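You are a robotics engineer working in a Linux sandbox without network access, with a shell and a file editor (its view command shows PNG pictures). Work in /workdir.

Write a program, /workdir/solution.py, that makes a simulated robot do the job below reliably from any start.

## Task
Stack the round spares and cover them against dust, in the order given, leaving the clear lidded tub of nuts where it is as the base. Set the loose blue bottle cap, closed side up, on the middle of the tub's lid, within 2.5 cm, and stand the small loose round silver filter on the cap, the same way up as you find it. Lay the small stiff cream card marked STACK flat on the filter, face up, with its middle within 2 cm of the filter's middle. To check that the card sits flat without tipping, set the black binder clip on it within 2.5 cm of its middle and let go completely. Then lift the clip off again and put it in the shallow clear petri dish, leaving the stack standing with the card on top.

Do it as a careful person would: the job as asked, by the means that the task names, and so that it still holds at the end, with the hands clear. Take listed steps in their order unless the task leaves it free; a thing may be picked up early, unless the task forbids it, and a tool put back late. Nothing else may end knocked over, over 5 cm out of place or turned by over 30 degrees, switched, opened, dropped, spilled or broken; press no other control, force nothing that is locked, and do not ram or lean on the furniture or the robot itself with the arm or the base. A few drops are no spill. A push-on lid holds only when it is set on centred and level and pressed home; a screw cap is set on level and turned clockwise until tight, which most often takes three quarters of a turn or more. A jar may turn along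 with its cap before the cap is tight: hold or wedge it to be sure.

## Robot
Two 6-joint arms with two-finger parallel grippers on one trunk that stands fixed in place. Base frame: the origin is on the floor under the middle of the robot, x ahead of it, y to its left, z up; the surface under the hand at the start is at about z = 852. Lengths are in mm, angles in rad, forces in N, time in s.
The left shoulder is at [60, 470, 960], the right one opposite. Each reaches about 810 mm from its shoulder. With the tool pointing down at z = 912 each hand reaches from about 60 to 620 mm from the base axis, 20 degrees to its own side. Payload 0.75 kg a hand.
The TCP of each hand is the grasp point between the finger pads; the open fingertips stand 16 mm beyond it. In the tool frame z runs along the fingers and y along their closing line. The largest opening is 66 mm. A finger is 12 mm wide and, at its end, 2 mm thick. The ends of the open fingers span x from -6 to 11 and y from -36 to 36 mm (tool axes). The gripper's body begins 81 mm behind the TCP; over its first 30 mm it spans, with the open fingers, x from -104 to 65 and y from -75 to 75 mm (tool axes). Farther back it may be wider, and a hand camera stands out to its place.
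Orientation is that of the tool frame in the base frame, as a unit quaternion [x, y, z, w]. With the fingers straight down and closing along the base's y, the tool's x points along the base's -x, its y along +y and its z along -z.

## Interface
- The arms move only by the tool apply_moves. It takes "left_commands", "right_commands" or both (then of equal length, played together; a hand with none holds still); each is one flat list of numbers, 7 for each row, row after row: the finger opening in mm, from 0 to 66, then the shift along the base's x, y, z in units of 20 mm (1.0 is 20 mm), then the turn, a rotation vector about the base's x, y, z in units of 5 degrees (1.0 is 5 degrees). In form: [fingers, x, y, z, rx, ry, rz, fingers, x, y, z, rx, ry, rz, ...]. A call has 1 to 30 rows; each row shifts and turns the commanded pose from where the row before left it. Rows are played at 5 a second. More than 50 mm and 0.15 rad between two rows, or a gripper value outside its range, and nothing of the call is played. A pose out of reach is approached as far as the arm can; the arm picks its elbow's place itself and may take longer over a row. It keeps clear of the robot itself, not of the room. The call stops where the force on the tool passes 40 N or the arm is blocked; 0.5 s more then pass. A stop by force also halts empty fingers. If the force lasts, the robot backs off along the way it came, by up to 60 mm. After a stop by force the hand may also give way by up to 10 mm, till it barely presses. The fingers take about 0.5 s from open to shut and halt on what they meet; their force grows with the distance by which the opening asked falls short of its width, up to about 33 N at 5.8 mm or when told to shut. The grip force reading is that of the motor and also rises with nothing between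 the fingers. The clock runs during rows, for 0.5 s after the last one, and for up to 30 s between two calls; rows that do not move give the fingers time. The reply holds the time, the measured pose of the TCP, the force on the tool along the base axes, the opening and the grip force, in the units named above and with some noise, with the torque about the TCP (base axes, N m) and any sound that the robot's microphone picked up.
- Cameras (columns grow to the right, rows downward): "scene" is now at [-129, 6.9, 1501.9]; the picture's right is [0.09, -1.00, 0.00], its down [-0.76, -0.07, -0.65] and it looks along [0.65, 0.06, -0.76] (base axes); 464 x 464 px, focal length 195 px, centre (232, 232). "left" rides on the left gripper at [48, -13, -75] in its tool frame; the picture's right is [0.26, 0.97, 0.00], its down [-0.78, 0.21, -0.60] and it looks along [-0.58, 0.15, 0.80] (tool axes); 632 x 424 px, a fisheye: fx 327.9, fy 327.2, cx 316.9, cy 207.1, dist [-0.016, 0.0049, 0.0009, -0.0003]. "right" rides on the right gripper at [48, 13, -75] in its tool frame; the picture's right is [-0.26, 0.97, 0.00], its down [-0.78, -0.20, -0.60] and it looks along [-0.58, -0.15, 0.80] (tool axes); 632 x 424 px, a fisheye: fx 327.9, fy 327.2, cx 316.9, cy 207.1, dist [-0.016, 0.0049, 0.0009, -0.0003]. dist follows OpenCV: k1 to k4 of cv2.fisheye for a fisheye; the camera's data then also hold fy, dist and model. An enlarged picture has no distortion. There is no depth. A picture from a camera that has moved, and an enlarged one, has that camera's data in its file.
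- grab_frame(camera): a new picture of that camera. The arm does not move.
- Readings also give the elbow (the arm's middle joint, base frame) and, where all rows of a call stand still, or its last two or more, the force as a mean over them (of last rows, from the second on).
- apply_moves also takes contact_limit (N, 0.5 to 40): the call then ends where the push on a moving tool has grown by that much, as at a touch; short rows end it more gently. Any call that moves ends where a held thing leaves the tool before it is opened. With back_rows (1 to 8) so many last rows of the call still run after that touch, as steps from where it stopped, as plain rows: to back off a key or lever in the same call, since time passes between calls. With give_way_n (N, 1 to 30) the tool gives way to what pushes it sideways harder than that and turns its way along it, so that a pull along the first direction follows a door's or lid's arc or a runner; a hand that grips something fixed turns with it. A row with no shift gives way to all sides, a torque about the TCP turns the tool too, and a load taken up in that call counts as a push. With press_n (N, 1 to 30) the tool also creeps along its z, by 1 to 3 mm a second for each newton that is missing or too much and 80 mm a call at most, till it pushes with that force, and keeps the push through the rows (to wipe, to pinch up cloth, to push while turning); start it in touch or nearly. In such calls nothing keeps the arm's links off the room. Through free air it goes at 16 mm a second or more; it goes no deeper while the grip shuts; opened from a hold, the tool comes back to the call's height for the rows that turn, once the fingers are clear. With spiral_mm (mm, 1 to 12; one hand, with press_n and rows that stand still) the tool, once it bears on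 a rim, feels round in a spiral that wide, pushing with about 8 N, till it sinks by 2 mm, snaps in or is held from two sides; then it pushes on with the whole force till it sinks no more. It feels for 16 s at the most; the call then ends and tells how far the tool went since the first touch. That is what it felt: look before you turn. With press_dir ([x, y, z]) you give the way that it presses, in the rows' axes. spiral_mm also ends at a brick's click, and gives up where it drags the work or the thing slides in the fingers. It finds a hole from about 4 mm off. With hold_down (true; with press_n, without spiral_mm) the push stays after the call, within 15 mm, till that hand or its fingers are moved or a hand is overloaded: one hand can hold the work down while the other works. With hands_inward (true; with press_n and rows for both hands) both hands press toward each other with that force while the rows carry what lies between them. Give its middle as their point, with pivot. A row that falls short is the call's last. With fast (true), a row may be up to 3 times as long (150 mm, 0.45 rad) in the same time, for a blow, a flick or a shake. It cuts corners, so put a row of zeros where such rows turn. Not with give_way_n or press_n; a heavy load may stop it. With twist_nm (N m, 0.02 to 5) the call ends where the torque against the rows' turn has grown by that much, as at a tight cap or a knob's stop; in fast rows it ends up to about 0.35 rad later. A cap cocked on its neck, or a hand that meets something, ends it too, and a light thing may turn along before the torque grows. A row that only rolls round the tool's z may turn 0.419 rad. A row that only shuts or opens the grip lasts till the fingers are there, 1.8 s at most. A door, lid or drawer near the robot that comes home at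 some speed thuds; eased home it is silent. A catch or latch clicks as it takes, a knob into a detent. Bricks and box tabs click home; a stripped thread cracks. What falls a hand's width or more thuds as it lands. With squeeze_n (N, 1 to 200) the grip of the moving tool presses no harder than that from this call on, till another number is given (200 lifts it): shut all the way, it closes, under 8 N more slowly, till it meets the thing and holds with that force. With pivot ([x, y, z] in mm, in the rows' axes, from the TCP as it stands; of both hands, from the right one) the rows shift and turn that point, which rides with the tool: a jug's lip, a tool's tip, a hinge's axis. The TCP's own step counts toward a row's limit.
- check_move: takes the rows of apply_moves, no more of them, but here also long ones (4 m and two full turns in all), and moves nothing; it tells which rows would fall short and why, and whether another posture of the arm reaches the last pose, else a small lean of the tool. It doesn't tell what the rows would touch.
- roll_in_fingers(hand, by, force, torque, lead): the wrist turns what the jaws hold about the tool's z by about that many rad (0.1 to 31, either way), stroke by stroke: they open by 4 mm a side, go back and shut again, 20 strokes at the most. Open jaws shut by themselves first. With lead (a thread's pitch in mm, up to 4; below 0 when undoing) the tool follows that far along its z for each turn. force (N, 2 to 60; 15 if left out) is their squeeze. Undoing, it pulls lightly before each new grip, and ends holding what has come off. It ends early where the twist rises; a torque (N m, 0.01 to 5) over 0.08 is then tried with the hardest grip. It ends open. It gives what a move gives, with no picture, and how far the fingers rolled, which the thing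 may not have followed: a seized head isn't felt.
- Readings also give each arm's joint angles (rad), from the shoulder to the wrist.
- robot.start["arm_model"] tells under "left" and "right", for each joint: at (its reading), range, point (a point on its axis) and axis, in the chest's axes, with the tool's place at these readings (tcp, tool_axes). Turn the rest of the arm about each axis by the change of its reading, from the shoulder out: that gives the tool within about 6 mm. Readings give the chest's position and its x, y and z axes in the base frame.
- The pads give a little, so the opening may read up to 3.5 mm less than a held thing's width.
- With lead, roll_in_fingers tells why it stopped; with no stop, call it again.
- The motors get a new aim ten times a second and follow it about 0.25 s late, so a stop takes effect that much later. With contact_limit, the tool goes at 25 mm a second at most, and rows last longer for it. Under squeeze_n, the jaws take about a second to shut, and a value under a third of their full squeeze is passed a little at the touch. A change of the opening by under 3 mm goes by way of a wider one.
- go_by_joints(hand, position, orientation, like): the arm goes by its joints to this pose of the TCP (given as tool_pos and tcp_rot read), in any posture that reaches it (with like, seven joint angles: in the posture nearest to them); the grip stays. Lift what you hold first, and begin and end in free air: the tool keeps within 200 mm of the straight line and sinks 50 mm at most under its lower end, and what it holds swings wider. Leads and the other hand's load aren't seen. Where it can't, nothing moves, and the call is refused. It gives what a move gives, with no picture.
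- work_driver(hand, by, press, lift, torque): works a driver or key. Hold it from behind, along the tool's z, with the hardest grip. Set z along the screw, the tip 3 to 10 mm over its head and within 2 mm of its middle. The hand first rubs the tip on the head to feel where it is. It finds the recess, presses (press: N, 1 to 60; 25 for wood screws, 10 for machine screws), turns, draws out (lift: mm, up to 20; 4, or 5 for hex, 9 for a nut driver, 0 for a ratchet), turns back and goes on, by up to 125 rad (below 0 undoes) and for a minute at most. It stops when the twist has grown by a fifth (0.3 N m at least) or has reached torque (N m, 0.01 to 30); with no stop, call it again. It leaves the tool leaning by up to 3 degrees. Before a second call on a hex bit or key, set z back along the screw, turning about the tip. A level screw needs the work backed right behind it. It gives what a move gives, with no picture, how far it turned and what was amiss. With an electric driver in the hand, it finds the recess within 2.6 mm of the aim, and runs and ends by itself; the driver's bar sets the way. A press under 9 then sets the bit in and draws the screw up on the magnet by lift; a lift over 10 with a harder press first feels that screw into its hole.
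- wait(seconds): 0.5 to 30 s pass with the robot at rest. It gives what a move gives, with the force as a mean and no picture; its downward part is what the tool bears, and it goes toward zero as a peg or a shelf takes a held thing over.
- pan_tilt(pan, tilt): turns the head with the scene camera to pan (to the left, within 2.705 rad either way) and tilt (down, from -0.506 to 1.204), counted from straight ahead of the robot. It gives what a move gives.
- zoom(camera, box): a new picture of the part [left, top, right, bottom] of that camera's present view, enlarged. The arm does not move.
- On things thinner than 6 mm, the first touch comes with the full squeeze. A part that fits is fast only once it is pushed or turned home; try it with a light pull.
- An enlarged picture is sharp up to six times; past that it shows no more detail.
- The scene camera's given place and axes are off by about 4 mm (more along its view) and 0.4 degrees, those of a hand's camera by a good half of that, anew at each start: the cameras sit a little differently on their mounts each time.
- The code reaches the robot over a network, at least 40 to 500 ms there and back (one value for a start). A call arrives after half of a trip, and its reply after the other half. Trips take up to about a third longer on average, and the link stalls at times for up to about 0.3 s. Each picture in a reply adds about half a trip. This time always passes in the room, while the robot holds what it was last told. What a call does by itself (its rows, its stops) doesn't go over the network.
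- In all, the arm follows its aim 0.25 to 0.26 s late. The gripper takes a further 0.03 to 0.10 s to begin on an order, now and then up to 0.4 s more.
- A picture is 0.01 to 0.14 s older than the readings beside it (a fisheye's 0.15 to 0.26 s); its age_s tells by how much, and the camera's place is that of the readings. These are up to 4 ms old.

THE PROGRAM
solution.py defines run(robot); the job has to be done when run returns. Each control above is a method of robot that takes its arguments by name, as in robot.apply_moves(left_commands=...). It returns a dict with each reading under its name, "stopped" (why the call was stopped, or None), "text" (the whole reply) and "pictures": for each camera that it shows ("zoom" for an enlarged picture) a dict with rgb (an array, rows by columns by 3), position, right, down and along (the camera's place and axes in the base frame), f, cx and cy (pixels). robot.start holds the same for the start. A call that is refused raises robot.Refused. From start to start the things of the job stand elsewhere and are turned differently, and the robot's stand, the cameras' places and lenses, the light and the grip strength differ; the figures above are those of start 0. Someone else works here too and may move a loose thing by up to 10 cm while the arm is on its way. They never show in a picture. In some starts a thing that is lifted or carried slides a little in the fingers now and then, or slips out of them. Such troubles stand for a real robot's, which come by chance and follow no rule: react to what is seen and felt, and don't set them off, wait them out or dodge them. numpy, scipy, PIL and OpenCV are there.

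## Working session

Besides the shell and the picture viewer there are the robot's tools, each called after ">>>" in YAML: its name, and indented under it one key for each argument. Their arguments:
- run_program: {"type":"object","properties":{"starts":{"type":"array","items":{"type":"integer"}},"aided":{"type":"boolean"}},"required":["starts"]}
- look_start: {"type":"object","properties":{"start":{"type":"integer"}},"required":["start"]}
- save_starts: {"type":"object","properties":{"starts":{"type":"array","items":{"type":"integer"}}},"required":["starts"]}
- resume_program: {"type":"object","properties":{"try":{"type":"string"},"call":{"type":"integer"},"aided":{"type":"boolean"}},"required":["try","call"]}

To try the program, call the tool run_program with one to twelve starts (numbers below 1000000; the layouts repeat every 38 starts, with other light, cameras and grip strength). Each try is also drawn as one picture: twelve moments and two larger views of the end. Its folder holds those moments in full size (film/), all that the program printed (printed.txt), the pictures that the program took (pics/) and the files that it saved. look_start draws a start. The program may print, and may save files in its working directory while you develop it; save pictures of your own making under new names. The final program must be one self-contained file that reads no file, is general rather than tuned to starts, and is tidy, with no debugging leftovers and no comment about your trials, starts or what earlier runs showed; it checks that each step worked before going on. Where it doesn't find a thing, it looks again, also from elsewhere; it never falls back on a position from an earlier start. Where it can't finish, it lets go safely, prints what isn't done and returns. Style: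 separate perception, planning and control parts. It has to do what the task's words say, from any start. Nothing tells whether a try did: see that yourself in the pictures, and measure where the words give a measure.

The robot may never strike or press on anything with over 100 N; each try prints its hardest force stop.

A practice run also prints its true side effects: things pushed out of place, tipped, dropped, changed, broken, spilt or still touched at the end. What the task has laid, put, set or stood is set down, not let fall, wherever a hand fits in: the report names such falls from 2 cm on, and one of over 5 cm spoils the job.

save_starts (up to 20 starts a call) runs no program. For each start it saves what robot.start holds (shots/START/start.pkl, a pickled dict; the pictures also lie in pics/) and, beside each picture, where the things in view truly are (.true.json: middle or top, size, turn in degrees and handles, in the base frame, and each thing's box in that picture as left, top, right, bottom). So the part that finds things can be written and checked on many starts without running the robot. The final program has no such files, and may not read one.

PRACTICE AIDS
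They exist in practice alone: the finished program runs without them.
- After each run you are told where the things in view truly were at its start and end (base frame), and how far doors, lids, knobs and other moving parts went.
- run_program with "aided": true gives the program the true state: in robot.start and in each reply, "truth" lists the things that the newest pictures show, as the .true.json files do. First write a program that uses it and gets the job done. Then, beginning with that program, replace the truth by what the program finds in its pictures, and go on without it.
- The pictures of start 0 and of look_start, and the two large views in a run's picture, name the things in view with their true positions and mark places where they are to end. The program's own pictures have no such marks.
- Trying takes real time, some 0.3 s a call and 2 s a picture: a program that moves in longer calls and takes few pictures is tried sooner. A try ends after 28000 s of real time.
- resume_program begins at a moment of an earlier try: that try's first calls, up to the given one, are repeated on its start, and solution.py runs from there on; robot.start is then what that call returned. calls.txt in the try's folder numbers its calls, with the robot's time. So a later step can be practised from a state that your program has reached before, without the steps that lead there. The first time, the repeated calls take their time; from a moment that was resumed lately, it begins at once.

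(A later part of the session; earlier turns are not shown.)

```bash
cd /workdir && sed -n 1091,1660p solution.py
```

```text
class Plan(NamedTuple):
    cost: float
    grip: Grip
    pose: Pose  # of the thing


class Load(NamedTuple):
    """A thing in the fingers."""
    shape: Shape
    grip: Grip
    origin: Pose  # its pose when the fingers had shut


def pinching(point, axes):
    """The hand's pose with its fingertips on this point."""
    return Pose(np.array(point, float) - axes @ PINCH, axes)


def turning(centre, turn):
    return Pose(centre) @ Pose(np.zeros(3), turn_by(turn)) @ Pose(-centre)


def tilt_cost(tilt):
    return min(12.0 * (tilt - np.radians(42.0)) ** 2, 1.2)


def round_grips(height, opening):
    return [Grip(pinching((0.0, 0.0, height), hand_axes(0.0, tilt)), opening, tilt_cost(tilt)) for tilt in TILTS]


def clip_grips():
    """Across the body near its spine, with the tips right down; a clip that lies askew is turned square."""
    grips = []
    for (heading, x), tilt, swerve in product(((0.0, -0.5), (np.pi, -8.5)), TILTS, np.linspace(-0.68, 0.68, 9)):
        axes = hand_axes(heading, tilt)
        point = np.array([x, 0.0, 0.5 + (axes @ (PINCH - TIP))[2]])
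        cost = tilt_cost(tilt) + 7.0 * abs(swerve)
        grips.append(Grip(pinching(point, axes), 40.0, cost, turning(point, swerve * UP)))
    return grips


def card_grips():
    """Flat on an edge that juts out; the lower finger lifts that edge as the fingers shut."""
    grips = []
    for inward, lift, aside, swerve in product(spokes(4), (20.0, 28.0, 36.0, 44.0), (0.0, -16.0, 16.0),
                                               np.radians(np.arange(-45.0, 46.0, 7.5))):
        half, sideways = np.abs(inward[:2]) @ CARD.half, np.cross(UP, inward)
        axes = hand_axes(bearing(inward) + swerve, np.pi / 2, np.pi / 2)
        cost = swerve ** 2 + lift / 40.0 + abs(aside) / 20.0
        grips.append(Grip(pinching((11.0 - half) * inward + aside * sideways, axes), OPEN, cost,
                          turning(half * inward, sideways * lift / half / 2)))
    return grips


GRIPS = {CAP: round_grips(13.0, OPEN), FILTER: round_grips(9.0, 58.0), CARD: card_grips(), CLIP: clip_grips()}


def side_grip(shape):
    """On a round thing with the hand level and its camera on top, so that a roll of the wrist turns the thing over."""
    return Grip(pinching(shape.height / 2 * UP, hand_axes(0.0, np.pi / 2, np.pi)), GRIPS[shape][0].opening)


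def turned_over(shape, grip):
    return grip._replace(hand=turning(shape.height / 2 * UP, np.array([np.pi, 0.0, 0.0])) @ grip.hand)


def raised(hand, rise):
    """The hand with its fingertips so much higher: turned about the wrist, unless it points steeply down."""
    along = hand.axes[:, 2]
    tilt = np.arccos(-along[2])
    if tilt < 0.55:
        return hand.shifted(rise * UP)
    turn = turn_by(unit(np.cross(along, UP)) * (np.arccos(-along[2] - rise / WRIST_TO_TCP) - tilt))
    return Pose(hand.at + WRIST_TO_TCP * (turn @ along - along), turn @ hand.axes)


def backed_off(hand, distance):
    return hand.shifted(-distance * hand.axes[:, 2])


def pick_poses(shape, pose, grip):
    """The hand at its first look, just before it is there, and there."""
    hand = pose @ grip.yielding @ grip.hand
    if shape is CARD:
        lower_tip = hand.outward([PINCH + [0.0, side * grip.opening / 2, 0.0] for side in (-1.0, 1.0)])[:, 2].min()
        ready = hand.shifted(min(0.0, pose.at[2] - 16.0 - lower_tip) * UP)
        return ready.shifted(-35.0 * unit(hand.axes[:, 2] * [1.0, 1.0, 0.0])), ready, hand
    ready = raised(hand, RISE)
    return backed_off(ready, STAND_OFF), ready, hand


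def place_poses(shape, pose, grip):
    """The hand above the place, at it, and drawn back from it."""
    hand = pose @ grip.hand
    return raised(hand, 30.0), hand, backed_off(hand, 45.0) if shape is CARD else raised(hand, 45.0)


def release_opening(shape, pose, grip):
    return 24.0 if shape is CARD and pose.lean < 0.05 else grip.opening


def balance_point(shape):
    return BALANCE.get(shape, np.zeros(3))


def resting(shape, spot, yaw):
    """The pose of a thing that stands with its weight on this spot."""
    return level_pose(spot, yaw) @ Pose(-balance_point(shape))


def leaning(shape, pose, grip, lean):
    """The thing tipped on its edge, such that the fingers that hold it point less steeply down."""
    axis = unit(np.cross((pose @ grip.hand).axes[:, 2], UP))
    return pose.nudged(lean * np.r_[0.7 * shape.radius * UP, axis])


def extent(shape, pose, direction, start=np.zeros(3)):
    """How far it is in this direction from `start` (in an oblong thing's frame) to the thing's edge."""
    direction = (direction @ pose.axes)[:2]
    return np.min((shape.half - np.sign(direction) * start[:2]) / np.maximum(np.abs(direction), 1e-6))


def jutting_poses(card, box, overhang=26.0):
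    """The card slid straight to each side of the box, till its nearest edge juts out."""
    for direction in spokes(4) @ box.axes.T:
        reach = extent(CARD, card, direction)
        yield card.shifted((extent(BOX, box, direction, box.inward(card.at)) + min(overhang, 0.55 * reach) - reach)
                           * direction)


def card_stroke(card, box, goal, drag):
    """Start and end of a fingertip's stroke that takes the card towards `goal`, if the box goes along by `drag`.

    It starts on the box and pushes the card's rear edge; where there is no room for that, it draws on the card."""
    direction, middle = unit(goal.at - card.at), box.inward(card.at)
    reach, room = extent(CARD, card, direction), extent(BOX, box, -direction, middle) - 12.0
    if room < reach + 7.0:
        start = card.at - min(room, reach - 8.0) * direction
        return start, start + min(90.0, room + reach - 12.0) * direction
    behind = min(room, reach + 13.0)
    start = card.at - behind * direction
    return start, start + (behind - reach - 2.0 + min(norm(goal.at - card.at), 50.0) + drag) * direction


def joint_margin(motors):
    return np.min(np.ptp(JOINT_RANGE, axis=1) / 2 - np.abs(motors - JOINT_RANGE.mean(1)))


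def straight_path(model, joints, target):
    """Joint vectors along the straight line to a pose, or None where the arm cannot follow it."""
    start = model.forward(joints)
    change = start.change_to(target)
    steps = int(np.ceil(max(norm(change[:3]) / 15.0, norm(change[3:]) / 0.06, 1e-9)))
    path = [joints]
    for step in range(1, steps + 1):
        joints = model.nearest_posture(start.nudged(change * step / steps), joints)
        if joints is None or np.abs(joints - path[-1]).max() > 0.5:
            return None
        path.append(joints)
    return path[1:]


def miss_of(pose, target, point):
    """The shift of a point of the hand, and the turn, that are lacking."""
    return np.r_[target.outward(point) - pose.outward(point), pose.change_to(target)[3:]]


def light_posture(model, joints, target, point, free=LIGHT_JOINTS, height_weight=3.0):
    """The posture that comes nearest to `target` if only the `free` joints move."""
    joints, weight = joints.copy(), np.array([1.0, 1.0, height_weight, 25.0, 25.0, 25.0])
    for _ in range(3):
        pose, slope = model.forward(joints), model.jacobian(joints)
        slope[:3] += np.cross(slope[3:].T, pose.axes @ point).T
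        slope = np.vstack([weight[:, None] * slope[:, free], 3.0 * np.eye(len(free))])
        miss = np.r_[weight * miss_of(pose, target, point), np.zeros(len(free))]
        joints[free] += np.linalg.lstsq(slope, miss, rcond=None)[0]
    return joints


def sweep_path(model, joints, shift, steps=10):
    """Joint vectors that slide the fingertips sideways by the light joints alone, which hold their height well."""
    start, path = model.forward(joints), [joints]
    for step in range(1, steps + 1):
        path.append(light_posture(model, path[-1], start.shifted(shift * step / steps), TIP, height_weight=30.0))
    return path[1:]


def cheapest(plans):
    return min((plan for plan in plans if np.isfinite(plan.cost)), key=lambda plan: plan.cost, default=None)


def cost_of(plan):
    return plan.cost if plan else np.inf


class Planner:
    """Chooses grips and routes for one arm."""

    def __init__(self, room, side):
        self.room, self.side = room, side

    @property
    def model(self):
        return self.room.calibration.kinematics(self.side)

    def posture(self, hand):
        """The joints for this pose, short of their stops, a stretched elbow and a straight wrist; else None."""
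        for joints in self.model.postures(hand, -0.1):
            motors = joints - self.room.calibration.offsets(self.side)
            if motors[2] > 0.38 and motors[4] > 0.15 and joint_margin(motors) > 0.07:
                return joints
        return None

    def pick(self, shape, grip):
        """The best way to take a thing with this grip, or None."""
        pose = self.room.places[shape]
        poses = [pose] if shape.symmetry else [level_pose(pose.at, heading) for heading in HEADINGS]
        return cheapest(Plan(self._pick_cost(shape, pose, grip), grip, pose) for pose in poses)

    def place(self, shape, grip, spot, start=None):
        """The best way to set a thing down with its weight on this spot (from the posture `start`), or None."""
        def cost(pose):
            own = self._place_cost(shape, pose, grip) + 10.0 * pose.lean
            if start is None or own == np.inf:
                return own
            return own + 0.1 * np.abs(self.posture(pose @ grip.hand) - start).sum()

        poses = [leaning(shape, resting(shape, spot, heading), grip, lean)
                 for heading, lean in product(HEADINGS, (0.0,) if shape is CARD else LEANS)]
        return cheapest(Plan(cost(pose), grip, pose) for pose in poses)

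    def transfer(self, shape, spot):
        """The best way to take a thing such that it can be set down on this spot, or None.

        A thing that the fingers have to turn square may stay askew in them, and is then not safe to carry far."""
        picks = sorted((pick._replace(cost=pick.cost + 40.0 * pick.grip.yielding.yaw ** 2)
                        for pick in self._picks(shape)), key=cost_of)
        return cheapest(pick._replace(cost=pick.cost + cost_of(self.place(shape, pick.grip, spot)))
                        for pick in picks[:20])

    def turn_over(self, shape):
        """The best way to take a round thing such that it can be put back the other way up, or None."""
        grip = side_grip(shape)
        over = turned_over(shape, grip)
        poses = [level_pose(self.room.places[shape].at, heading) for heading in HEADINGS]
        return cheapest(Plan(self._pick_cost(shape, pose, grip) + self._place_cost(shape, pose, over), grip, pose)
                        for pose in poses)

    def relay(self, shape, taker, goal):
        """How to bring a thing to a bare spot from which `taker` can carry it to `goal`, or None."""
        picks, plans = self._picks(shape)[:4], []
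        square = [grip for grip in GRIPS[shape] if np.allclose(grip.yielding.axes, np.eye(3))]
        onward = [plan for plan in (taker.place(shape, grip, goal) for grip in square) if plan]
        spots = self.room.free_spots(shape)
        spots = spots[np.argsort(norm(spots - self.room.places[shape].at))] if picks and onward else []
        for spot, swerve, flip in product(spots, (-0.5, 0.0, 0.5), (0.0, np.pi)):
            pose = level_pose(spot, bearing(spot - taker.model.shoulder) + swerve + flip)
            plan = cheapest(Plan(pick.cost + self._place_cost(shape, pose, pick.grip), pick.grip, pose)
                            for pick in picks)
            if plan:
                cost = min(taker._pick_cost(shape, pose, other.grip) + other.cost for other in onward)
                if cost < cheapest(onward).cost + 3.5:
                    plans.append(plan._replace(cost=plan.cost + cost))
            if len(plans) == 12:
                break
        return cheapest(plans)

    def stroke(self, start, end):
        """The best pose of the shut fingers to touch down at `start` and slide sideways to `end`, or None."""
        def cost(hand):
            joints = self.posture(hand)
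            if joints is None:
                return np.inf
            last = self.model.forward(sweep_path(self.model, joints, end - start, 2)[-1])
            if norm(last.outward(TIP) - end) > 5.0:
                return np.inf
            corners = [raised(pose, rise) for rise in (30.0, 0.0) for pose in (hand, last)]
            return self._cost(corners, 0.0, CARD) + 3.0 * norm(hand.change_to(last)[3:])

        plans = []
        for side, swerve, tilt in product((-0.5, 0.5), np.linspace(-0.5, 0.5, 9), TILTS[3:7]):
            axes = hand_axes(bearing(end - start) + side * np.pi + swerve, tilt)
            hand = Pose(start - axes @ TIP, axes)
            plans.append(Plan(cost(hand) + tilt_cost(tilt) + 6.0 * swerve ** 2, None, hand))
        return cheapest(plans)

    def route(self, start, goal, opening, load=None):
        """Joint vectors that lead to `goal` over everything, as low as is safe; None if there is no such way."""
        def clearance(joints):
            rooms = self.room.clearances(self.model, joints, opening)
            if load:
                pose = self.model.forward(joints) @ load.grip.hand.inverse()
                rooms += (self.room.distance(pose.outward(load.shape.edges[:, :3])).min(),)
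            return min(rooms)

        def leg(first, last):
            return list(np.linspace(first, last, int(np.abs(last - first).max() / 0.04) + 2)[1:])

        def is_clear(path):
            for joints in path:
                at = self.model.forward(joints).at
                needed = min(AMPLE, *(min(share * room, room - 3.0) + widening * norm(at - end) for end, room in ends))
                if joints[1] < JOINT_RANGE[1, 0] + 0.1 or clearance(joints) < needed:
                    return False
            return True

        ends = [(self.model.forward(joints).at, min(clearance(joints), AMPLE + 3.0)) for joints in (start, goal)]
        for share, widening in ((1.0, 0.15), (0.8, 0.08), (0.6, 0.04), (0.35, 0.0)):
            ups, downs = ([lift for lift in LIFTS if is_clear(leg(end, end + lift))] for end in (start, goal))
            for up, down in sorted(product(ups, downs), key=lambda pair: norm(pair[0]) + norm(pair[1])):
                if is_clear(leg(start + up, goal + down)):
                    return leg(start, start + up) + leg(start + up, goal + down) + leg(goal + down, goal)
        return None

    def _picks(self, shape):
        return sorted(filter(None, (self.pick(shape, grip) for grip in GRIPS[shape])), key=cost_of)

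    def _pick_cost(self, shape, pose, grip):
        failures = sum(other is grip for other in self.room.failed_grips)
        return grip.cost + failures + self._cost(pick_poses(shape, pose, grip), grip.opening, shape)

    def _place_cost(self, shape, pose, grip):
        return self._cost(place_poses(shape, pose, grip), release_opening(shape, pose, grip), shape)

    def _cost(self, hands, opening, shape):
        """How awkward and how tight it is to go through these poses; it rises steeply towards the limits."""
        postures = []
        for hand in hands:
            postures.append(self.posture(hand))
            if postures[-1] is None or np.abs(postures[-1] - postures[0]).max() > 1.2:
                return np.inf
        fingers, arm = np.min([self.room.clearances(self.model, joints, opening, shape) for joints in postures], axis=0)
        if fingers < 1.0 or arm < 5.0:
            return np.inf
        return (max(map(self._awkwardness, postures)) + 3.0 / fingers
                + 4.0 * (1.0 - min(arm, AMPLE) / AMPLE) ** 2 + 0.4 * max(0.0, 10.0 - arm))

    def _awkwardness(self, joints):
        hand, motors = self.model.forward(joints), joints - self.room.calibration.offsets(self.side)
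        aside = np.cross(unit((hand.at - self.model.shoulder) * [1.0, 1.0, 0.0]), hand.axes[:, 2])[2]
        shortfalls = np.array([0.95 - motors[2], 0.8 - motors[2], 0.6 - motors[4], 0.25 - motors[4],
                               np.abs(motors[[3, 5]]).max() - 2.2, 0.15 - joint_margin(motors)])
        return 2.0 * aside ** 2 + np.maximum(shortfalls, 0.0) @ [2.0, 10.0, 3.0, 20.0, 1.0, 20.0]


# ======================================================================================
# Control
# ======================================================================================


def friction_band(model, joints):
    """Middle and half width of the range by which each joint's aim can lead it while it rests."""
    elbow, wrist, tool = model.chain(joints)
    outward = unit(np.r_[(wrist - model.shoulder)[:2], 0.0])
    levers = (np.array([elbow, wrist, tool.at]) - model.shoulder) @ outward / 1000.0
    load = levers @ [11.0, 13.0, 4.6]
    middle = [0.0, -0.0023 * load, -0.006, 0.0, 0.0, 0.0]
    half = [0.002, 0.010 + 0.0008 * abs(load), 0.008, 0.003, 0.004, 0.003]
    return np.array(middle), np.array(half)


class Link:
    """The robot, its latest readings and its cameras."""

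    def __init__(self, robot):
        self.robot = robot
        self.readings = robot.start
        self.calibration = Calibration({
            side: self._tool(side).inverse() @ self._pose(robot.start["pictures"][side]) for side in SIDES})
        self._wide = {name: self._view(name, picture) for name, picture in robot.start["pictures"].items()}

    def call(self, control, **arguments):
        try:
            reply = getattr(self.robot, control)(**arguments)
        except self.robot.Refused as refusal:
            raise Trouble(f"{control} was refused: {refusal}") from refusal
        if "left_tool_pos" in reply:
            self.readings = reply
        return reply

    def motors(self, side, tool=None):
        coarse = np.delete(self.readings[f"{side}_joint angles"], 2)
        return NOMINAL[side].sharpened(coarse, tool or self._tool(side))

    def joints(self, side):
        return self.motors(side) + self.calibration.offsets(side)

    def width(self, side):
        return self.readings[f"{side}_grip_width"]

    def picture(self, camera):
        """A full picture, placed by the readings alone."""
        picture = self.call("grab_frame", camera=camera)["pictures"][camera]
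        self._wide[camera] = self._view(camera, picture)
        return self._wide[camera]

    def enlarged(self, camera, middle, half):
        """An enlarged square of the camera's view, placed by the readings alone."""
        size = self._wide[camera].size
        half = min(max(half, size[0] / 12), size.min() / 2)
        middle = np.clip(middle, half, size - half)
        box = [float(edge) for edge in np.r_[middle - half, middle + half]]
        return self._view(camera, self.call("zoom", camera=camera, box=box)["pictures"]["zoom"])

    def outlook(self, camera):
        """What the camera covers now, without taking a picture."""
        motors = None if camera == "scene" else self.motors(camera)
        return self.calibration.corrected(replace(self._wide[camera], motors=motors))

    def close_up(self, camera, points):
        """A calibrated, enlarged picture that holds these points."""
        pixels = self.outlook(camera).project(points)
        low, high = pixels.min(0), pixels.max(0)
        view = self.calibration.corrected(self.enlarged(camera, (low + high) / 2, (high - low).max() / 2))
        if camera != "scene":
            return view
        arms = [arm_parts(self.calibration.kinematics(side), self.joints(side), self.width(side)) for side in SIDES]
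        return view.behind(sum(arms, []), 0.006)

    def _tool(self, side):
        return Pose(np.array(self.readings[f"{side}_tool_pos"]),
                    Rotation.from_quat(self.readings[f"{side}_tcp_rot"]).as_matrix())

    @staticmethod
    def _pose(picture):
        axes = np.array([picture["right"], picture["down"], picture["along"]]).T
        return Pose(np.array(picture["position"]), Rotation.from_matrix(axes).as_matrix())

    def _view(self, camera, picture):
        view = View(camera, picture["rgb"], self._pose(picture),
                    np.array([picture["f"], picture.get("fy", picture["f"])]),
                    np.array([picture["cx"], picture["cy"]]) - 0.5,
                    picture["dist"] if picture.get("model") == "fisheye" else None)
        if camera == "scene":
            return view
        tool = view.pose @ self.calibration.mounts[camera].inverse()
        return replace(view, motors=self.motors(camera, tool), opening=self.width(camera))


class Arm:
    """One arm.  Poses and joints are the calibrated ones; friction is made up for joint by joint."""

    def __init__(self, link, side):
        self.link, self.side = link, side
        self.opening = OPEN
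        self._forget_aim()

    @property
    def model(self):
        return self.link.calibration.kinematics(self.side)

    @property
    def joints(self):
        return self.link.joints(self.side)

    @property
    def pose(self):
        return self.model.forward(self.joints)

    @property
    def width(self):
        return self.link.width(self.side)

    def follow(self, path, pace=30.0, **options):
        """Go through these joint vectors, by about `pace` mm a row, easing in and out."""
        knots = np.array([self.joints, *path])
        poses = [self.model.forward(joints) for joints in knots]
        changes = np.array([a.change_to(b) for a, b in zip(poses, poses[1:])])
        lengths = np.maximum(norm(changes[:, :3]), 330.0 * np.abs(np.diff(knots, axis=0)).max(1))
        lengths = np.r_[0.0, np.cumsum(np.maximum(lengths, 330.0 * norm(changes[:, 3:])) + 1e-6)]
        rows = int(np.ceil(1.3 * lengths[-1] / pace))
        time = np.arange(1, rows + 1) / rows
        along = lengths[-1] * (time - 0.3 * np.sin(2 * np.pi * time) / (2 * np.pi))
        self._drive(np.array([np.interp(along, lengths, column) for column in knots.T]).T, **options)

    def straight(self, target, pace=20.0, **options):
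        path = straight_path(self.model, self.joints, target)
        if path is None:
            raise Mishap(f"the {self.side} hand cannot go straight to {target.at.round()}")
        self.follow(path, pace, **options)

    def swing(self, joints):
        """Go to a posture through free air, also where the wrist has to flip."""
        aim = joints - self.link.calibration.offsets(self.side)
        pose = NOMINAL[self.side].forward(aim)
        reply = self.link.call("go_by_joints", hand=self.side, position=pose.at.tolist(),
                               orientation=Rotation.from_matrix(pose.axes).as_quat().tolist(),
                               like=np.insert(aim, 2, 0.0).tolist())
        self._check(reply)
        middle, half = friction_band(self.model, joints)
        self._aim = aim
        self._lead = np.clip((joints - self.joints - middle) / half, -1.0, 1.0)

    def settle(self, target, point=(0.0, 0.0, 0.0), tolerance=1.5, lean=0.035, tries=7):
        """Bring a point of the hand to where `target` has it, with as few of the stiff joints as will do."""
        def is_there(joints, share=1.0):
            miss = miss_of(self.model.forward(joints), target, point)
            return norm(miss[:3]) < share * tolerance and norm(miss[3:]) < share * lean

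        for _ in range(tries):
            if is_there(self.joints):
                break
            goals = (light_posture(self.model, self.joints, target, point, free) for free in (LIGHT_JOINTS, BUT_ELBOW))
            exact = self.model.nearest_posture(target, self.joints)
            goal = next((goal for goal in goals if is_there(goal, 0.9)), exact)
            if goal is None:
                raise Mishap(f"{target.at.round()} is out of the {self.side} hand's reach")
            self.follow([goal], pace=8.0)
        return norm(miss_of(self.pose, target, point)[:3])

    def ease(self, target, point):
        """The last few millimetres, in one slow move: by the light joints alone where they can do it."""
        goal = light_posture(self.model, self.joints, target, point)
        miss = miss_of(self.model.forward(goal), target, point)
        if abs(miss[2]) > 0.6 or norm(miss[3:]) > 0.06:
            self.straight(target, 3.0)
        else:
            self.follow([goal], pace=4.0)

    def touch_down(self, point, lowest):
        """Lower a point of the hand in small steps; tells if something held it up above the height `lowest`."""
        start, heights = self.pose, [self.pose.outward(point)[2]]
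        while heights[-1] > lowest:
            self.ease(raised(start, heights[-1] - heights[0] - 2.0), point)
            heights.append(self.pose.outward(point)[2])
            if len(heights) > 2 and heights[-3] - heights[-1] < 1.3:
                return True
        return False

    def fingers(self, opening, rows=1, **options):
        """Open or shut the fingers evenly over so many rows."""
        openings = np.linspace(self.opening, opening, rows + 1)[1:]
        self._play([self._aim] * (rows + 2), [*openings, opening, opening], **options)

    def _drive(self, path, **options):
        """Play one row for each joint vector, with each moving joint's aim ahead by its friction."""
        start = self.joints
        middle, half = friction_band(self.model, start)
        bias = self._aim - start - middle - self._lead * half
        moving = np.abs(np.r_[[start], path] - start).max(0) > 0.0008
        aims, lead, last = [], self._lead, start
        for joints in path:
            lead = np.where(np.abs(joints - last) > 1e-5, np.sign(joints - last), lead) * moving
            middle, half = friction_band(self.model, joints)
            aims.append(joints + bias + middle + lead * half)
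            last = joints
        aims += [aims[-1]] * 2
        self._play(aims, [self.opening] * len(aims), **options)
        self._lead = np.clip((self._aim - bias - self.joints - middle) / half, -1.0, 1.0)

    def _play(self, aims, openings, **options):
        rows, pose = [], NOMINAL[self.side].forward(self._aim)
        for aim, opening in zip(aims, openings):
            change = pose.change_to(NOMINAL[self.side].forward(aim))
            parts = int(np.ceil(max(norm(change[:3]) / 48.0, norm(change[3:]) / 0.145, 1e-9)))
            rows += [np.r_[opening, change[:3] / 20.0 / parts, np.degrees(change[3:]) / 5.0 / parts]] * parts
            pose = pose.nudged(change)
        self._aim, self.opening = aims[-1], openings[-1]
        for batch in np.array_split(np.array(rows), int(np.ceil(len(rows) / 30))):
            self._check(self.link.call("apply_moves", **{f"{self.side}_commands": batch.ravel().tolist()},
                                       **options))

    def _check(self, reply):
        if reply["stopped"]:
            self._forget_aim()
            if "left the tool" in reply["stopped"]:
                raise Slip(self.side)
            raise Mishap(f"the {self.side} arm was stopped: {reply['stopped']}")

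    def _forget_aim(self):
```

```bash
cd /workdir && sed -n 1661,1960p solution.py
```

```text
        self._aim, self._lead = self.link.motors(self.side), np.zeros(6)


PARKED = {"left": ((280, 380, 1220), (-22, 15, 0)), "right": ((280, -380, 1220), (22, 15, 0))}


def hand_pose(at, degrees):
    """The hand at this place, with this heading, tilt and roll."""
    return Pose(np.array(at, float), hand_axes(*np.radians(degrees)))


class Mover:
    """Both arms, what they hold, and their ways through the room."""

    def __init__(self, link, room):
        self.arms = {side: Arm(link, side) for side in SIDES}
        self.planners = {side: Planner(room, side) for side in SIDES}
        self.loads = dict.fromkeys(SIDES)
        self.exits = {}  # for a hand that is close by a thing: the opening and the pose that it has to take first

    def unfold(self):
        """Park the arms before anything is known: each leans back from what is in front of it, and then turns."""
        for side, arm in self.arms.items():
            parked = self.planners[side].posture(hand_pose(*PARKED[side]))
            back = arm.joints - [0.0, 0.25, 0.0, 0.0, 0.0, 0.0]
            arm.follow([back], 20.0)
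            arm.follow([np.r_[parked[0], back[1:]]], 40.0)
            arm.swing(parked)

    def fly(self, side, hand):
        """The shortest way to a pose, from high up to high up."""
        arm = self.arms[side]
        arm.follow([arm.model.nearest_posture(hand, arm.joints)], 40.0)

    def travel(self, side, hand):
        """A way to a pose that keeps clear of the things."""
        arm, planner, load = self.arms[side], self.planners[side], self.loads[side]
        if side in self.exits:
            opening, outside = self.exits.pop(side)
            if arm.width < opening - 4.0:
                arm.fingers(opening)
            arm.straight(outside, 7.0)
        goal = planner.posture(hand)
        if goal is None:
            raise Mishap(f"{hand.at.round()} is out of the {side} hand's reach")
        if np.abs(goal - arm.joints).max() < 0.06:
            return
        for stops in ([arm.joints, goal], [arm.joints, planner.posture(hand_pose(*PARKED[side])), goal]):
            legs = [planner.route(start, end, arm.width, load) for start, end in zip(stops, stops[1:])]
            if all(legs):
                return arm.follow(sum(legs, []), 32.0 if load else 44.0)
        raise Trouble(f"there is no clear way for the {side} arm")

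    def park(self, side):
        self.travel(side, hand_pose(*PARKED[side]))


# ======================================================================================
# Keeping track of the things
# ======================================================================================

SURVEY_POSES = {
    "left": [((350, 270, 1090), (-35, 0, 0)), ((330, 330, 1060), (-10, 15, 45)), ((400, 180, 1070), (-65, 20, -40)),
             ((500, 300, 1080), (-25, 30, 0)), ((420, 40, 1100), (-35, 45, 60)), ((380, 60, 1090), (-80, 35, -50)),
             ((300, 200, 1060), (-50, 5, 0))],
    "right": [((320, -170, 1090), (50, 0, 0)), ((340, -80, 1070), (65, 15, 40)), ((330, -130, 1060), (25, 20, -45)),
              ((460, -230, 1110), (25, 5, 0)), ((420, -60, 1090), (50, 35, 0)), ((330, -20, 1080), (70, 25, -60))]}
LOOKOUTS = [  # a hand, its pose, and the middle of the part of the bench that it sees from there
    ("right", ((470, -270, 1100), (15, 5, 0)), (580.0, -240.0)),
    ("right", ((430, -90, 1100), (42, 18, 0)), (540.0, 0.0)),
    ("right", ((290, -170, 1100), (40, 0, 0)), (370.0, -100.0)),
    ("left", ((500, 230, 1110), (-25, 15, 0)), (640.0, 170.0)),
    ("left", ((300, 170, 1100), (-45, 0, 0)), (380.0, 100.0)),
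    ("left", ((340, 370, 1100), (-15, 0, 0)), (450.0, 340.0))]
HOLDERS = {CAP: (TUB,), FILTER: (TUB, CAP), CARD: (FILTER,), CLIP: (TUB, CARD, DISH, BOX)}
SIGHT = Pose(PINCH, about_y(-0.48))  # in the hand's frame, with z along the line of sight of its camera
IN_HAND = {  # how far a thing may have shifted along, and turned about, those axes
    CAP: (3.0, 0.7, 1.2, 0.02, 0.1, 0.02), FILTER: (3.0, 0.7, 1.2, 0.02, 0.1, 0.02),
    CARD: (4.0, 0.3, 4.0, 0.03, 0.08, 0.02), CLIP: (3.0, 0.5, 0.6, 0.008, 0.008, 0.008)}


class Scout:
    """Finds out what is where, with whichever camera can tell."""

    def __init__(self, link, room, mover):
        self.link, self.room, self.mover = link, room, mover
        self.eyes = Eyes(link)
        self.tiles = []
        self.last_seen = {}
        self.screened = set()  # the things that only a hand's camera could find
        self.doubts = []  # things, and poses in which they seemed to be but were not met

    def survey(self):
        """Map the bench, and calibrate the arms and the cameras on that map."""
        calibration = self.link.calibration
        self.link.call("pan_tilt", pan=0.0, tilt=0.75)
        wide = self.link.picture("scene")
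        tiles = [self.link.enlarged("scene", wide.project(middle), 0.0) for middle in TILE_MIDDLES]
        calibration.set_map(tiles)
        for side in SIDES:
            matched = 0
            for pose in SURVEY_POSES[side]:
                self.mover.fly(side, hand_pose(*pose))
                matched += calibration.learn(self.link.picture(side), (15, 3) if matched else (40, 8, 3))
            self.mover.fly(side, hand_pose(*PARKED[side]))
        for view in list(calibration.sightings):
            calibration.learn(view, (3,))
        if max(map(calibration.misfit, SIDES)) > 0.01:
            raise Trouble("the cameras could not be calibrated")
        self.tiles = [calibration.corrected(view) for view in tiles]
        toolbox = find_toolbox(calibration.corrected(wide), self.room.bench)
        if toolbox:
            self.record(*toolbox)

    def record(self, shape, pose):
        self.room.places[shape], self.last_seen[shape] = pose, pose.at
        self.screened.discard(shape)

    def doubt(self, shape):
        self.doubts.append((shape, self.room.places[shape]))
        self.screened.discard(shape)

    def locate(self, shape):
        """Make sure of a thing's place; if it is not where it was, search for it."""
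        if shape in self.screened and shape in self.room.places:
            return
        known = self.room.places.pop(shape, None)
        if known:
            pose = self.remeasure("scene", shape, known)
            if pose:
                return self.record(shape, pose)
            support = self.room.support_of(shape, known.at)
            if support and shape is not CARD:
                self.locate(support)
        self.find(shape)

    def find(self, shape):
        """Search for a thing wherever it could be, from one viewpoint after another."""
        self.room.places.pop(shape, None)
        best, camera = Fit(None, 0.0), None
        for views in self._viewpoints(shape):
            fits = [fit for places in self._surfaces(shape) for fit in search(shape, views, places)]
            if views[0].camera == "scene":  # a fit counts only in a picture that has all of it in view
                fits = [fit for pose in shortlist(shape, fits) for fit in candidates(
                    self.eyes.close_up("scene", shape, pose), shape, places_about(shape, pose.at, 4.0 * shape.step))]
            for fit in fits:
                if self._belief(shape, fit) > best.quality:
                    best, camera = Fit(fit.pose, self._belief(shape, fit)), views[0].camera
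            if best.quality > CONVINCING[shape]:
                break
        if best.quality < CONVINCING[shape] * (0.7 if shape in (CLIP, DISH, BOX) else 0.85):
            raise Trouble(f"the {shape.name} cannot be found")
        self.record(shape, best.pose)
        if camera != "scene":
            self.screened.add(shape)

    def remeasure(self, camera, shape, pose):
        """The thing's pose as this camera has it, if that is near the one expected; else None."""
        if camera == "scene":
            fit = self.eyes.measure(camera, shape, Leeway(pose, shape.standing(3.5)))
            laden = shape is CARD and self.room.support_of(CARD, pose.at) is FILTER  # the clip may hide some of it
            return fit.pose if self._belief(shape, fit) > (0.65 if laden else 0.8) * CONVINCING[shape] else None
        play, depth = (3.5, 3.5) if self.mover.arms[camera].pose.axes[2, 2] > -0.3 else (2.5, 1.5)
        fit = self.eyes.measure(camera, shape, Leeway(pose, shape.standing(play) + np.r_[depth * UP, 0.0, 0.0, 0.0]))
        return fit.pose if fit.quality > PRESENT else None

    def confirm(self, camera, shape, pose):
        """The same; it is a mishap if the thing seems to be gone, unless a search has led back to this place."""
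        seen, known = self.remeasure(camera, shape, pose), self.room.places[shape]
        if seen or self._doubted(shape, known) or (shape is not CLIP and self.remeasure("scene", shape, known)):
            return seen or pose
        self.doubt(shape)
        raise Mishap(f"the {shape.name} is not where it was")

    def grip_seen(self, side, offset):
        """The hand's pose in the frame of the thing that it holds, or None if that is not seen there.

        The hand's camera sees the card edge on, so that is left to the scene camera, to which the
        hand seems `offset` short of its readings."""
        shape, grip, _ = self.mover.loads[side]
        hand = self.mover.arms[side].pose
        camera, least, spreads = side, PRESENT, np.outer((0.35, 1.0, 2.5), IN_HAND[shape])
        if shape is CARD:
            hand, camera, least = hand.shifted(-offset), "scene", 0.5
        else:  # things slide down, across the line of sight; a fit far along that line would be a false one
            spreads[:, 2] = IN_HAND[shape][2]
        pose = hand @ grip.hand.inverse()
        fit = self.eyes.measure(camera, shape, *(Leeway(pose, spread, hand @ SIGHT) for spread in spreads))
        return fit.pose.inverse() @ hand if fit.quality > least else None

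    def has_plain_top(self, shape):
        pose = self.room.places[shape]
        return top_mottle(self.eyes.close_up("scene", shape, pose), shape, pose) < 0.17

    def _doubted(self, shape, pose):
        return sum(other is shape and is_same(shape, pose, place) for other, place in self.doubts)

    def _belief(self, shape, fit):
        return fit.quality - 0.15 * self._doubted(shape, fit.pose)

    def _surfaces(self, shape):
        """The grids of places at which the thing could stand."""
        if shape is BOX:
            return [places_about(shape, np.r_[self.room.places[CARD].at[:2], self.room.bench], 120.0)]
        level = self.room.bench + (BOX.height if shape is CARD else 0.0)
        holders = HOLDERS.get(shape, ()) if shape in self.last_seen else ()
        return ([level_grid(SEARCH_AREA, level, shape.step).reshape(-1, 3)]
                + [places_about(shape, self.room.top_of(holder), holder.radius) for holder in holders
                   if holder in self.room.places])

    def _viewpoints(self, shape):
        """Sets of pictures to search, from the handiest to those for which a hand has to move."""
        hint = self.last_seen.get(shape)
        if shape is BOX:
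            hint = self.room.places[CARD].at - BOX.height / 2 * UP
        if hint is None:
            yield self.tiles
            hint = self.room.places[BOX].at + [150.0, 0.0, 0.0] if BOX in self.room.places else TILE_MIDDLES.mean(0)
        else:
            yield [self.eyes.tile("scene", hint, min(150.0 + shape.radius, 210.0))]
            yield [self.eyes.tile("scene", middle) for middle in TILE_MIDDLES]
        yield [self.eyes.tile("scene", middle + [90.0, 100.0, 0.0]) for middle in TILE_MIDDLES]
        for side, pose, middle in sorted(LOOKOUTS, key=lambda lookout: norm(lookout[2] - hint[:2])):
            if not self.mover.loads[side]:
                self.mover.travel(side, hand_pose(*pose))
                spots = np.r_[middle, self.room.bench] + 75.0 * spokes(4, 0.5)
                views = [self.eyes.tile(side, spot, 100.0) for spot in spots]
                self.mover.park(side)
                yield views


# ======================================================================================
# Handling the things
# ======================================================================================

SQUEEZE = {CAP: 10.0, FILTER: 8.0, CARD: 20.0, CLIP: 200.0}  # N; a round thing would shoot out of a hard grip
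WIDTH = {CAP: (42.0, 52.0), FILTER: (32.0, 42.0), CARD: (-5.0, 5.0), CLIP: (22.5, 28.0)}  # as read, when held well
HOVER = {CAP: 9.0, FILTER: 9.0, CARD: 12.0, CLIP: 9.0}  # the height of the last look before it is set down
PRECISION = {CAP: 2.5, FILTER: 1.5, CARD: 1.2, CLIP: 1.2}


class Handler:
    """Takes things, sets them down and slides the card, watching how each goes."""

    def __init__(self, room, mover, scout):
        self.room, self.mover, self.scout = room, mover, scout
        self.fallen = set()

    def take(self, side, shape, plan):
        arm, grip = self.mover.arms[side], plan.grip
        self.room.failed_grips.append(grip)  # till it has worked
        pose = self._reach_for(side, shape, plan) @ grip.yielding
        hand = pose.inverse() @ arm.pose
        arm.fingers(0.0, 6 if shape is CARD else 1, squeeze_n=SQUEEZE[shape])
        if arm.width < WIDTH[shape][0]:
            self.scout.doubt(shape)
            raise Mishap(f"the fingers missed the {shape.name}")
        if arm.width > WIDTH[shape][1]:
            self.scout.screened.discard(shape)
            raise Mishap(f"the fingers did not close squarely on the {shape.name}")
        centred = hand @ Pose(np.array([0.0, hand.inward(grip.hand.at)[1], 0.0]))
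        self.mover.loads[side] = Load(shape, Grip(centred, grip.opening), pose)
        del self.room.places[shape], self.mover.exits[side]
        arm.ease(raised(arm.pose, 8.0), PINCH)
        arm.straight(backed_off(arm.pose, 20.0).shifted(20.0 * UP), 10.0)
        self._check_load(side)
        self.room.failed_grips.pop()

    def set_down(self, side, pose, landmark=None):
        """Set the load down in this pose, as seen beside a landmark that is close to it."""
        arm, (shape, grip, _) = self.mover.arms[side], self.mover.loads[side]
        offset, balance, stacking = np.zeros(3), balance_point(shape), landmark not in (None, DISH)
        self.mover.travel(side, place_poses(shape, pose, grip)[0])
        if landmark:
            mark = self.room.places[landmark]
            offset = self.scout.confirm(side, landmark, mark).at - mark.at
        grip = self._check_load(side, offset, stacking)
        arm.settle(raised(pose.shifted(offset) @ grip.hand, HOVER[shape]), grip.hand.inward(balance),
                          PRECISION[shape])
        if landmark:
            offset = (self.scout.remeasure(side, landmark, mark.shifted(offset)) or mark.shifted(offset)).at - mark.at
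        grip = self._check_load(side, offset, stacking)
        target = raised(pose.shifted(offset) @ grip.hand, -0.7)
        arm.ease(target, grip.hand.inward(balance))
        reached, opening = arm.pose @ grip.hand.inverse(), release_opening(shape, pose, grip)
        self.mover.loads[side], self.mover.exits[side] = None, (opening, place_poses(shape, reached, grip)[2])
        self.scout.record(shape, resting(shape, self.room.landing(shape, pose.outward(balance)), reached.yaw))
        arm.fingers(opening)

    def put_back(self, side):
        self.set_down(side, self.mover.loads[side].origin)

    def turn_over(self, side, shape, plan):
        self.take(side, shape, plan)
        load = self.mover.loads[side]
        self.mover.loads[side] = load._replace(grip=turned_over(shape, load.grip))
        self.put_back(side)

    def lose(self, side):
        """Take note that the load is gone, and where to look for it."""
```

```bash
cd /workdir && sed -n 1961,2230p solution.py
```

```text
        load, self.mover.loads[side] = self.mover.loads[side], None
        if load:
            self.fallen.add(load.shape)
            self.scout.last_seen[load.shape] = np.r_[self.mover.arms[side].pose.at[:2], self.room.bench]

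    def stroke(self, side, hand, shift):
        """Touch down with the shut fingers in this pose, and slide them along with a light pressure."""
        arm = self.mover.arms[side]
        arm.fingers(0.0, squeeze_n=SQUEEZE[CARD])
        self.mover.travel(side, raised(hand, 30.0))
        arm.settle(raised(hand, 11.0), TIP, 2.5)
        self.mover.exits[side] = 0.0, raised(hand, 30.0)
        if not arm.touch_down(TIP, hand.outward(TIP)[2] - 8.0):
            raise Mishap("the fingers did not meet the top of the box")
        arm.follow(sweep_path(arm.model, arm.joints, shift - 1.7 * UP), 2.5)
        self.mover.exits[side] = 0.0, raised(arm.pose, 30.0)

    def _reach_for(self, side, shape, plan):
        """Bring the open fingers round a thing; gives its pose as last seen."""
        arm, grip = self.mover.arms[side], plan.grip
        camera = "scene" if shape is CARD else side
        if arm.opening != grip.opening:
            arm.fingers(grip.opening)
        self.mover.travel(side, pick_poses(shape, plan.pose, grip)[0])
        pose = self.scout.confirm(camera, shape, plan.pose)
        outside, ready, _ = pick_poses(shape, pose, grip)
        self.mover.exits[side] = grip.opening, outside
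        arm.straight(ready, 14.0)
        arm.settle(ready, PINCH)
        if camera == side:
            pose = self.scout.confirm(camera, shape, pose)
        hand = pick_poses(shape, pose, grip)[2]
        arm.ease(hand, PINCH)
        if shape is CLIP:  # it is so low that the tips have to touch down beside it
            arm.settle(hand, PINCH, 1.5, tries=2)
            arm.ease(raised(arm.pose, -2.0), PINCH)
        return pose

    def _check_load(self, side, offset=0.0, stacking=False):
        """Make sure that the load is still in the fingers, and well enough for stacking; gives the grip as it is."""
        load, width = self.mover.loads[side], self.mover.arms[side].width
        hand = self.scout.grip_seen(side, offset)
        lost = hand is None if load.shape is CARD else width < 5.0
        if lost:
            raise Slip(side)
        if stacking and width < WIDTH[load.shape][0]:  # a clip that slides out may be caught again by its handles
            self.put_back(side)
            raise Mishap(f"the {load.shape.name} shifted in the fingers")
        hand = hand or load.grip.hand
        if load.shape is CLIP:  # the tips cannot have got below the surface that it was taken from
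            hand = hand.shifted(max(0.0, -0.5 - hand.outward(TIP)[2]) * UP)
        self.mover.loads[side] = load._replace(grip=load.grip._replace(hand=hand))
        return self.mover.loads[side].grip


# ======================================================================================
# The job
# ======================================================================================


class Step(NamedTuple):
    words: str
    shape: Shape
    support: Shape
    within: float  # how far from the support's middle the thing may end
    landmark: Shape  # what the hand's camera aims by
    builds_on: int = None  # the earlier step that still has to hold


STEPS = (Step("set the cap on the tub's lid", CAP, TUB, 21.5, TUB),
         Step("stand the filter on the cap", FILTER, CAP, 8.0, CAP, 0),
         Step("lay the card on the filter", CARD, FILTER, 18.0, CAP, 1),
         Step("set the clip on the card and let go", CLIP, CARD, 20.0, CARD, 2),
         Step("put the clip in the dish", CLIP, DISH, 25.0, DISH, 2),
         Step("leave the stack standing with the card on top", CARD, FILTER, 18.0, CAP, 1))
CARRIER = "left"
ROUNDS, MISHAPS = 45, 12
DRAG = 15.0  # how far strokes on the box may take it along


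class Job:
    """Works through the steps in rounds, each of which begins with a look at how things stand."""

    def __init__(self, robot):
        self.link = Link(robot)
        self.room = Room(self.link.calibration)
        self.mover = Mover(self.link, self.room)
        self.scout = Scout(self.link, self.room, self.mover)
        self.handler = Handler(self.room, self.mover, self.scout)
        self.done = 0
        self.drags = [np.zeros(3)]  # how each stroke has moved the box
        self.plain_tops = {CAP: True}  # whether a round thing's top is plain when it is the right way up

    def work(self):
        self.mover.unfold()
        self.scout.survey()
        for shape in (TUB, CAP, FILTER, DISH, CARD, BOX, CLIP):
            self.scout.locate(shape)
        self.plain_tops[FILTER] = self.scout.has_plain_top(FILTER)
        mishaps = 0
        for _ in range(ROUNDS):
            try:
                self._round(STEPS[self.done])
            except Mishap as mishap:
                mishaps += 1
                self._take_note(mishap)
            if self.done == len(STEPS):
                return
            if mishaps == MISHAPS:
                break
        raise Trouble("the attempts have run out")

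    def give_up(self):
        """Put down what the hands hold, and take them out of the way."""
        for side in SIDES:
            for _ in range(3):
                try:
                    self._clear(side)
                    break
                except Trouble as trouble:
                    self._take_note(trouble)

    def _take_note(self, trouble):
        print(f"Trouble: {trouble}")
        if isinstance(trouble, Slip):
            self.handler.lose(trouble.side)

    def _clear(self, side, keep=None):
        """Park a hand, after it has put back what it holds, unless that is to be kept."""
        load = self.mover.loads[side]
        if load and load.shape is not keep:
            self.handler.put_back(side)
        self.mover.park(side)

    def _round(self, step):
        for side in SIDES:
            self._clear(side, step.shape if side == CARRIER else None)
        if not self.mover.loads[CARRIER] and self._holds(step):
            if self._has_turned_over(step.shape):
                return self._turn_back(step.shape)
            offset = self.room.places[step.shape].at - self.room.top_of(step.support)
            print(f"Done: {step.words} ({norm(offset[:2]):.0f} mm off the middle)")
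            self.done += 1
        elif step.builds_on is not None and not self._holds(STEPS[step.builds_on]):
            self.done = step.builds_on
        else:
            self._bring(step)

    def _holds(self, step):
        if step.support is CARD:
            self.scout.locate(CARD)
        self.scout.locate(step.shape)
        return self.room.rests_on(step.shape, step.support, step.within)

    def _has_turned_over(self, shape):
        return (shape in self.handler.fallen and shape in self.plain_tops
                and self.scout.has_plain_top(shape) != self.plain_tops[shape])

    def _turn_back(self, shape):
        print(f"Trouble: the {shape.name} is upside down")
        plan = self.mover.planners[CARRIER].turn_over(shape)
        if plan is None:
            raise Trouble(f"no hand can turn the {shape.name} over")
        self.handler.turn_over(CARRIER, shape, plan)

    def _spot_on(self, support):
        """Where a thing's weight is to rest on this support."""
        if support is CARD:
            return self.room.top_of(FILTER) + CARD.height * UP
        top = self.room.top_of(support)
        if support is TUB:  # a far tub is used a little on its near side
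            inward = (self.mover.planners[CARRIER].model.shoulder - top) * [1.0, 1.0, 0.0]
            return top + unit(inward) * np.clip(norm(inward) - 675.0, 0.0, 15.0)
        return top

    def _bring(self, step):
        shape, planner = step.shape, self.mover.planners[CARRIER]
        if step.support in (TUB, DISH):
            self.scout.locate(step.support)
        spot = self._spot_on(step.support)
        if not self.mover.loads[CARRIER]:
            if shape is CARD and self.room.support_of(CARD) is BOX:
                self.scout.locate(BOX)
            plan = planner.transfer(shape, spot)
            if self._prepare(shape, spot, plan):
                return
            if plan is None:
                raise Trouble(f"no hand can bring the {shape.name} to the {step.support.name}")
            self.handler.take(CARRIER, shape, plan)
        plan = planner.place(shape, self.mover.loads[CARRIER].grip, spot, self.mover.arms[CARRIER].joints)
        if plan is None:
            self.handler.put_back(CARRIER)
            raise Mishap(f"the {shape.name} could not be set on the {step.support.name} as it was held")
        self.handler.set_down(CARRIER, plan.pose, step.landmark)

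    def _prepare(self, shape, spot, plan):
        """Make the job easier where this plan, or the clip's after it, is awkward; tells if anything was moved."""
        planner = self.mover.planners[CARRIER]
        if shape is not CARD:
            return cost_of(plan) > DEAR and self._relay(shape, planner, spot, cost_of(plan))
        if cost_of(plan) > DEAR and self._slide_card(spot, cost_of(plan)):
            return True
        return plan is not None and self._free_clip(spot, {CARD: planner.place(CARD, plan.grip, spot).pose})

    def _free_clip(self, spot, changes):
        """Bring the clip to a better place now, if it would be hemmed in after these changes to the room."""
        self.scout.locate(CLIP)
        later = self.room.supposing(changes)
        taker = Planner(later, CARRIER)
        cost = cost_of(taker.transfer(CLIP, spot))
        if self.room.support_of(CLIP) or cost < DEAR:
            return False
        cost = min(cost, *(cost_of(Planner(later, side).relay(CLIP, taker, spot)) for side in SIDES))
        return cost > DEAR and self._relay(CLIP, taker, spot, cost)

    def _relay(self, shape, taker, spot, cost):
        """Bring a thing to a bare spot, if the way over it costs less than `cost`; tells if it was moved."""
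        plans = {side: planner.relay(shape, taker, spot) for side, planner in self.mover.planners.items()}
        side = min(SIDES, key=lambda side: cost_of(plans[side]))
        if cost_of(plans[side]) >= cost:
            return False
        self.handler.take(side, shape, self.mover.planners[side].pick(shape, plans[side].grip))
        self.handler.set_down(side, plans[side].pose)
        return True

    def _slide_card(self, spot, cost):
        """The same for the card: one stroke towards a place where it juts out from the box and can be pinched."""
        def effort(shift):  # strokes that take the box ever farther the same way are shunned
            return 1.0 + norm(shift) / 100.0 + max(0.0, sum(self.drags) @ unit(shift) - DRAG) ** 2 / 100.0

        card, box = self.room.places[CARD], self.room.places[BOX]
        if self.room.support_of(CARD) is not BOX:
            return False
        goals = [(cost_of(Planner(self.room.supposing({CARD: goal}), CARRIER).transfer(CARD, spot))
                  + effort(goal.at - card.at), goal) for goal in jutting_poses(card, box)]
        for _, goal in sorted((pair for pair in goals if pair[0] < cost), key=lambda pair: pair[0]):
            start, end = card_stroke(card, box, goal, min(norm(self.drags[-1]), 10.0))
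            plans = {side: planner.stroke(start, end) for side, planner in self.mover.planners.items()}
            side = min(SIDES, key=lambda side: cost_of(plans[side]))
            if plans[side] is None:
                continue
            if not self._free_clip(spot, {CARD: level_pose(spot), BOX: box.shifted(DRAG * unit(end - start))}):
                self.handler.stroke(side, plans[side].pose, end - start)
                self.mover.park(side)
                self.scout.find(CARD)
                self.scout.find(BOX)
                self.drags.append(self.room.places[BOX].at - box.at)
            return True
        return False


def run(robot):
    job = Job(robot)
    try:
        job.work()
        print("The stack stands with the card on top, and the clip is in the dish.")
    except Exception as trouble:  # whatever it is, the hands must not be left holding anything
        print(f"Stopped: {trouble}")
        job.give_up()
        for step in STEPS[job.done:]:
            print(f"Not done: {step.words}")
```

```bash
cd /workdir && for r in runs/0[2-5]*; do n=$(grep -c "lost what" $r/printed.txt 2>/dev/null); if [ "${n:-0}" != 0 ]; then echo "$r: $(grep -B1 -A1 -m1 'lost what' $r/printed.txt | cut -c1-60 | tr '\n' '|')"; fi; done | cut -c1-220; ls -d runs/0[2-5]* | wc -l; cat dev/x_spy.py | head -60
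```

```text
runs/020_start18: the left hand has lost what it held; trying again|The stack stands with the card on top, and the clip is in th|
runs/020_start5: the left hand has lost what it held; trying again|The stack stands with the card on top, and the clip is in th|
runs/025_start52: Trouble: the left hand has lost what it held|Trouble: the filter is not where it was|
runs/028_start55: Trouble: the left hand has lost what it held|Trouble: the left hand has lost what it held|
runs/033_start87: Trouble: the left hand has lost what it held|The stack stands with the card on top, and the clip is in th|
runs/033_start97: Trouble: the left hand has lost what it held|The stack stands with the card on top, and the clip is in th|
runs/034_start87: eased t 173.4 w 36.1 [555. 370. 878.] ([564.0, 359.0, 872.0]|the left hand has lost what it held|lost t 175.9 w 20.2 [545. 381. 911.] ([554.0, 369.0, 863.0],|
runs/038_start87: 3 [4.6 1.8 2.3 2.2 2.2 2.3 2.2 1.5 1.7]|the left hand has lost what it held (np.float64(-37.3), 180,|Trouble: the left hand has lost what it held|
runs/039_start87:    the left hand has lost what it held [552. 371. 852.] (-38|0 20.4 []|
runs/040_start87: 14 clip 7.0 25.8 [(-1.5, 3), (-111.3, 3), (-1.6, 3)]|15 clip 7.0 [(-1.6, 3)] the left hand has lost what it held |Traceback (most recent call last):|
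runs/045_start102: Done: lay the card on the filter (1 mm off the middle)|Trouble: the right hand has lost what it held|Done: set the clip on the card and let go (5 mm off the midd|
runs/045_start132: Done: set the clip on the card and let go (6 mm off the midd|Trouble: the left hand has lost what it held|Done: put the clip in the dish (3 mm off the middle)|
runs/049_start117: Done: set the cap on the tub's lid (2 mm off the middle)|Trouble: the left hand has lost what it held|Stopped: the filter has turned over in its fall|
127
import pickle, time, json
np.set_printoptions(suppress=True,linewidth=200,precision=2)
D=np.radians
LOG=open('log.txt','a'); STATE={'views':[],'n':0}
NAMES={'tub':'tub lid','cap':'cap','filter':'spare filter','card':'sample card','clip':'binder clip','dish':'weighing dish','glove box':'box of nitrile gloves'}
def note(*a):
    l=STATE.get('link')
    print('[%d t%.0f v%d]'%(STATE['n'],l.readings['t'] if l else 0,len(STATE['views'])-1),*[('%.2f'%x if isinstance(x,float) else x) for x in a],file=LOG,flush=True)
def conv(o):
    if isinstance(o,View): return {'__view':1,**{k:conv(v) for k,v in o.__dict__.items()}}
    if isinstance(o,Pose): return {'__pose':1,'at':o.at,'axes':o.axes}
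    if isinstance(o,(list,tuple)): return [conv(x) for x in o]
    if isinstance(o,dict): return {k:conv(v) for k,v in o.items()}
    return o
def dumpviews(name,obj): pickle.dump(conv(obj),open(name,'wb'))
def spy(job):
    link=job.link; STATE['link']=link; STATE['job']=job
    link.truths={t['name']:t for t in link.robot.start.get('truth') or []}
    call=link.call
    def c(*a,**k):
        STATE['n']+=1
        r=call(*a,**k)
        for t in r.get('truth') or []: link.truths[t['name']]=t
        if a[0]=='apply_moves':
            s='left' if 'left_commands' in k else 'right'; F=r[s+'_force']
            if norm(np.array(F))>27 or r['stopped']: note('force',s,F,'q3',r[s+'_joint angles'][3])
        return r
    link.call=c
    eyes=job.scout.eyes; close=eyes.close_up
    def cu(camera,shape,pose):
        v=close(camera,shape,pose)
        STATE['views'].append({'view':v,'shape':shape.name,'pose':pose,'truth':dict(link.truths),'hand':{s:a.pose for s,a in job.mover.arms.items()},'n':STATE['n']}); return v
    eyes.close_up=cu
def true(job,shape):
    t=job.link.truths.get(NAMES[shape.name])
    return t and (t.get('centre') or t.get('top'),t['yaw'],t.get('tilt'),t.get('foot_top_z'))
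def probe(what,shape):
    job=STATE['job']
    if not job.link.truths: return
    if what!='done':
        side=[s for s in SIDES if job.mover.loads[s]]
        job.scout.eyes.close_up('scene',shape,job.room.places.get(shape) or job.mover.arms[side[0] if side else 'left'].pose)
    note('TRUE',what,*[(s.name,true(job,s)) for s in {CAP:[CAP,TUB],FILTER:[FILTER,CAP],CARD:[CARD,FILTER],CLIP:[CLIP,CARD]}[shape]])
def finish(job):
    note('cpu',time.process_time())
    dumpviews('views.pkl',{'looks':STATE['views'],'survey':job.scout.tiles,'errors':job.link.calibration.errors,'mounts':job.link.calibration.mounts,'places':{s.name:p for s,p in job.room.places.items()}})
```

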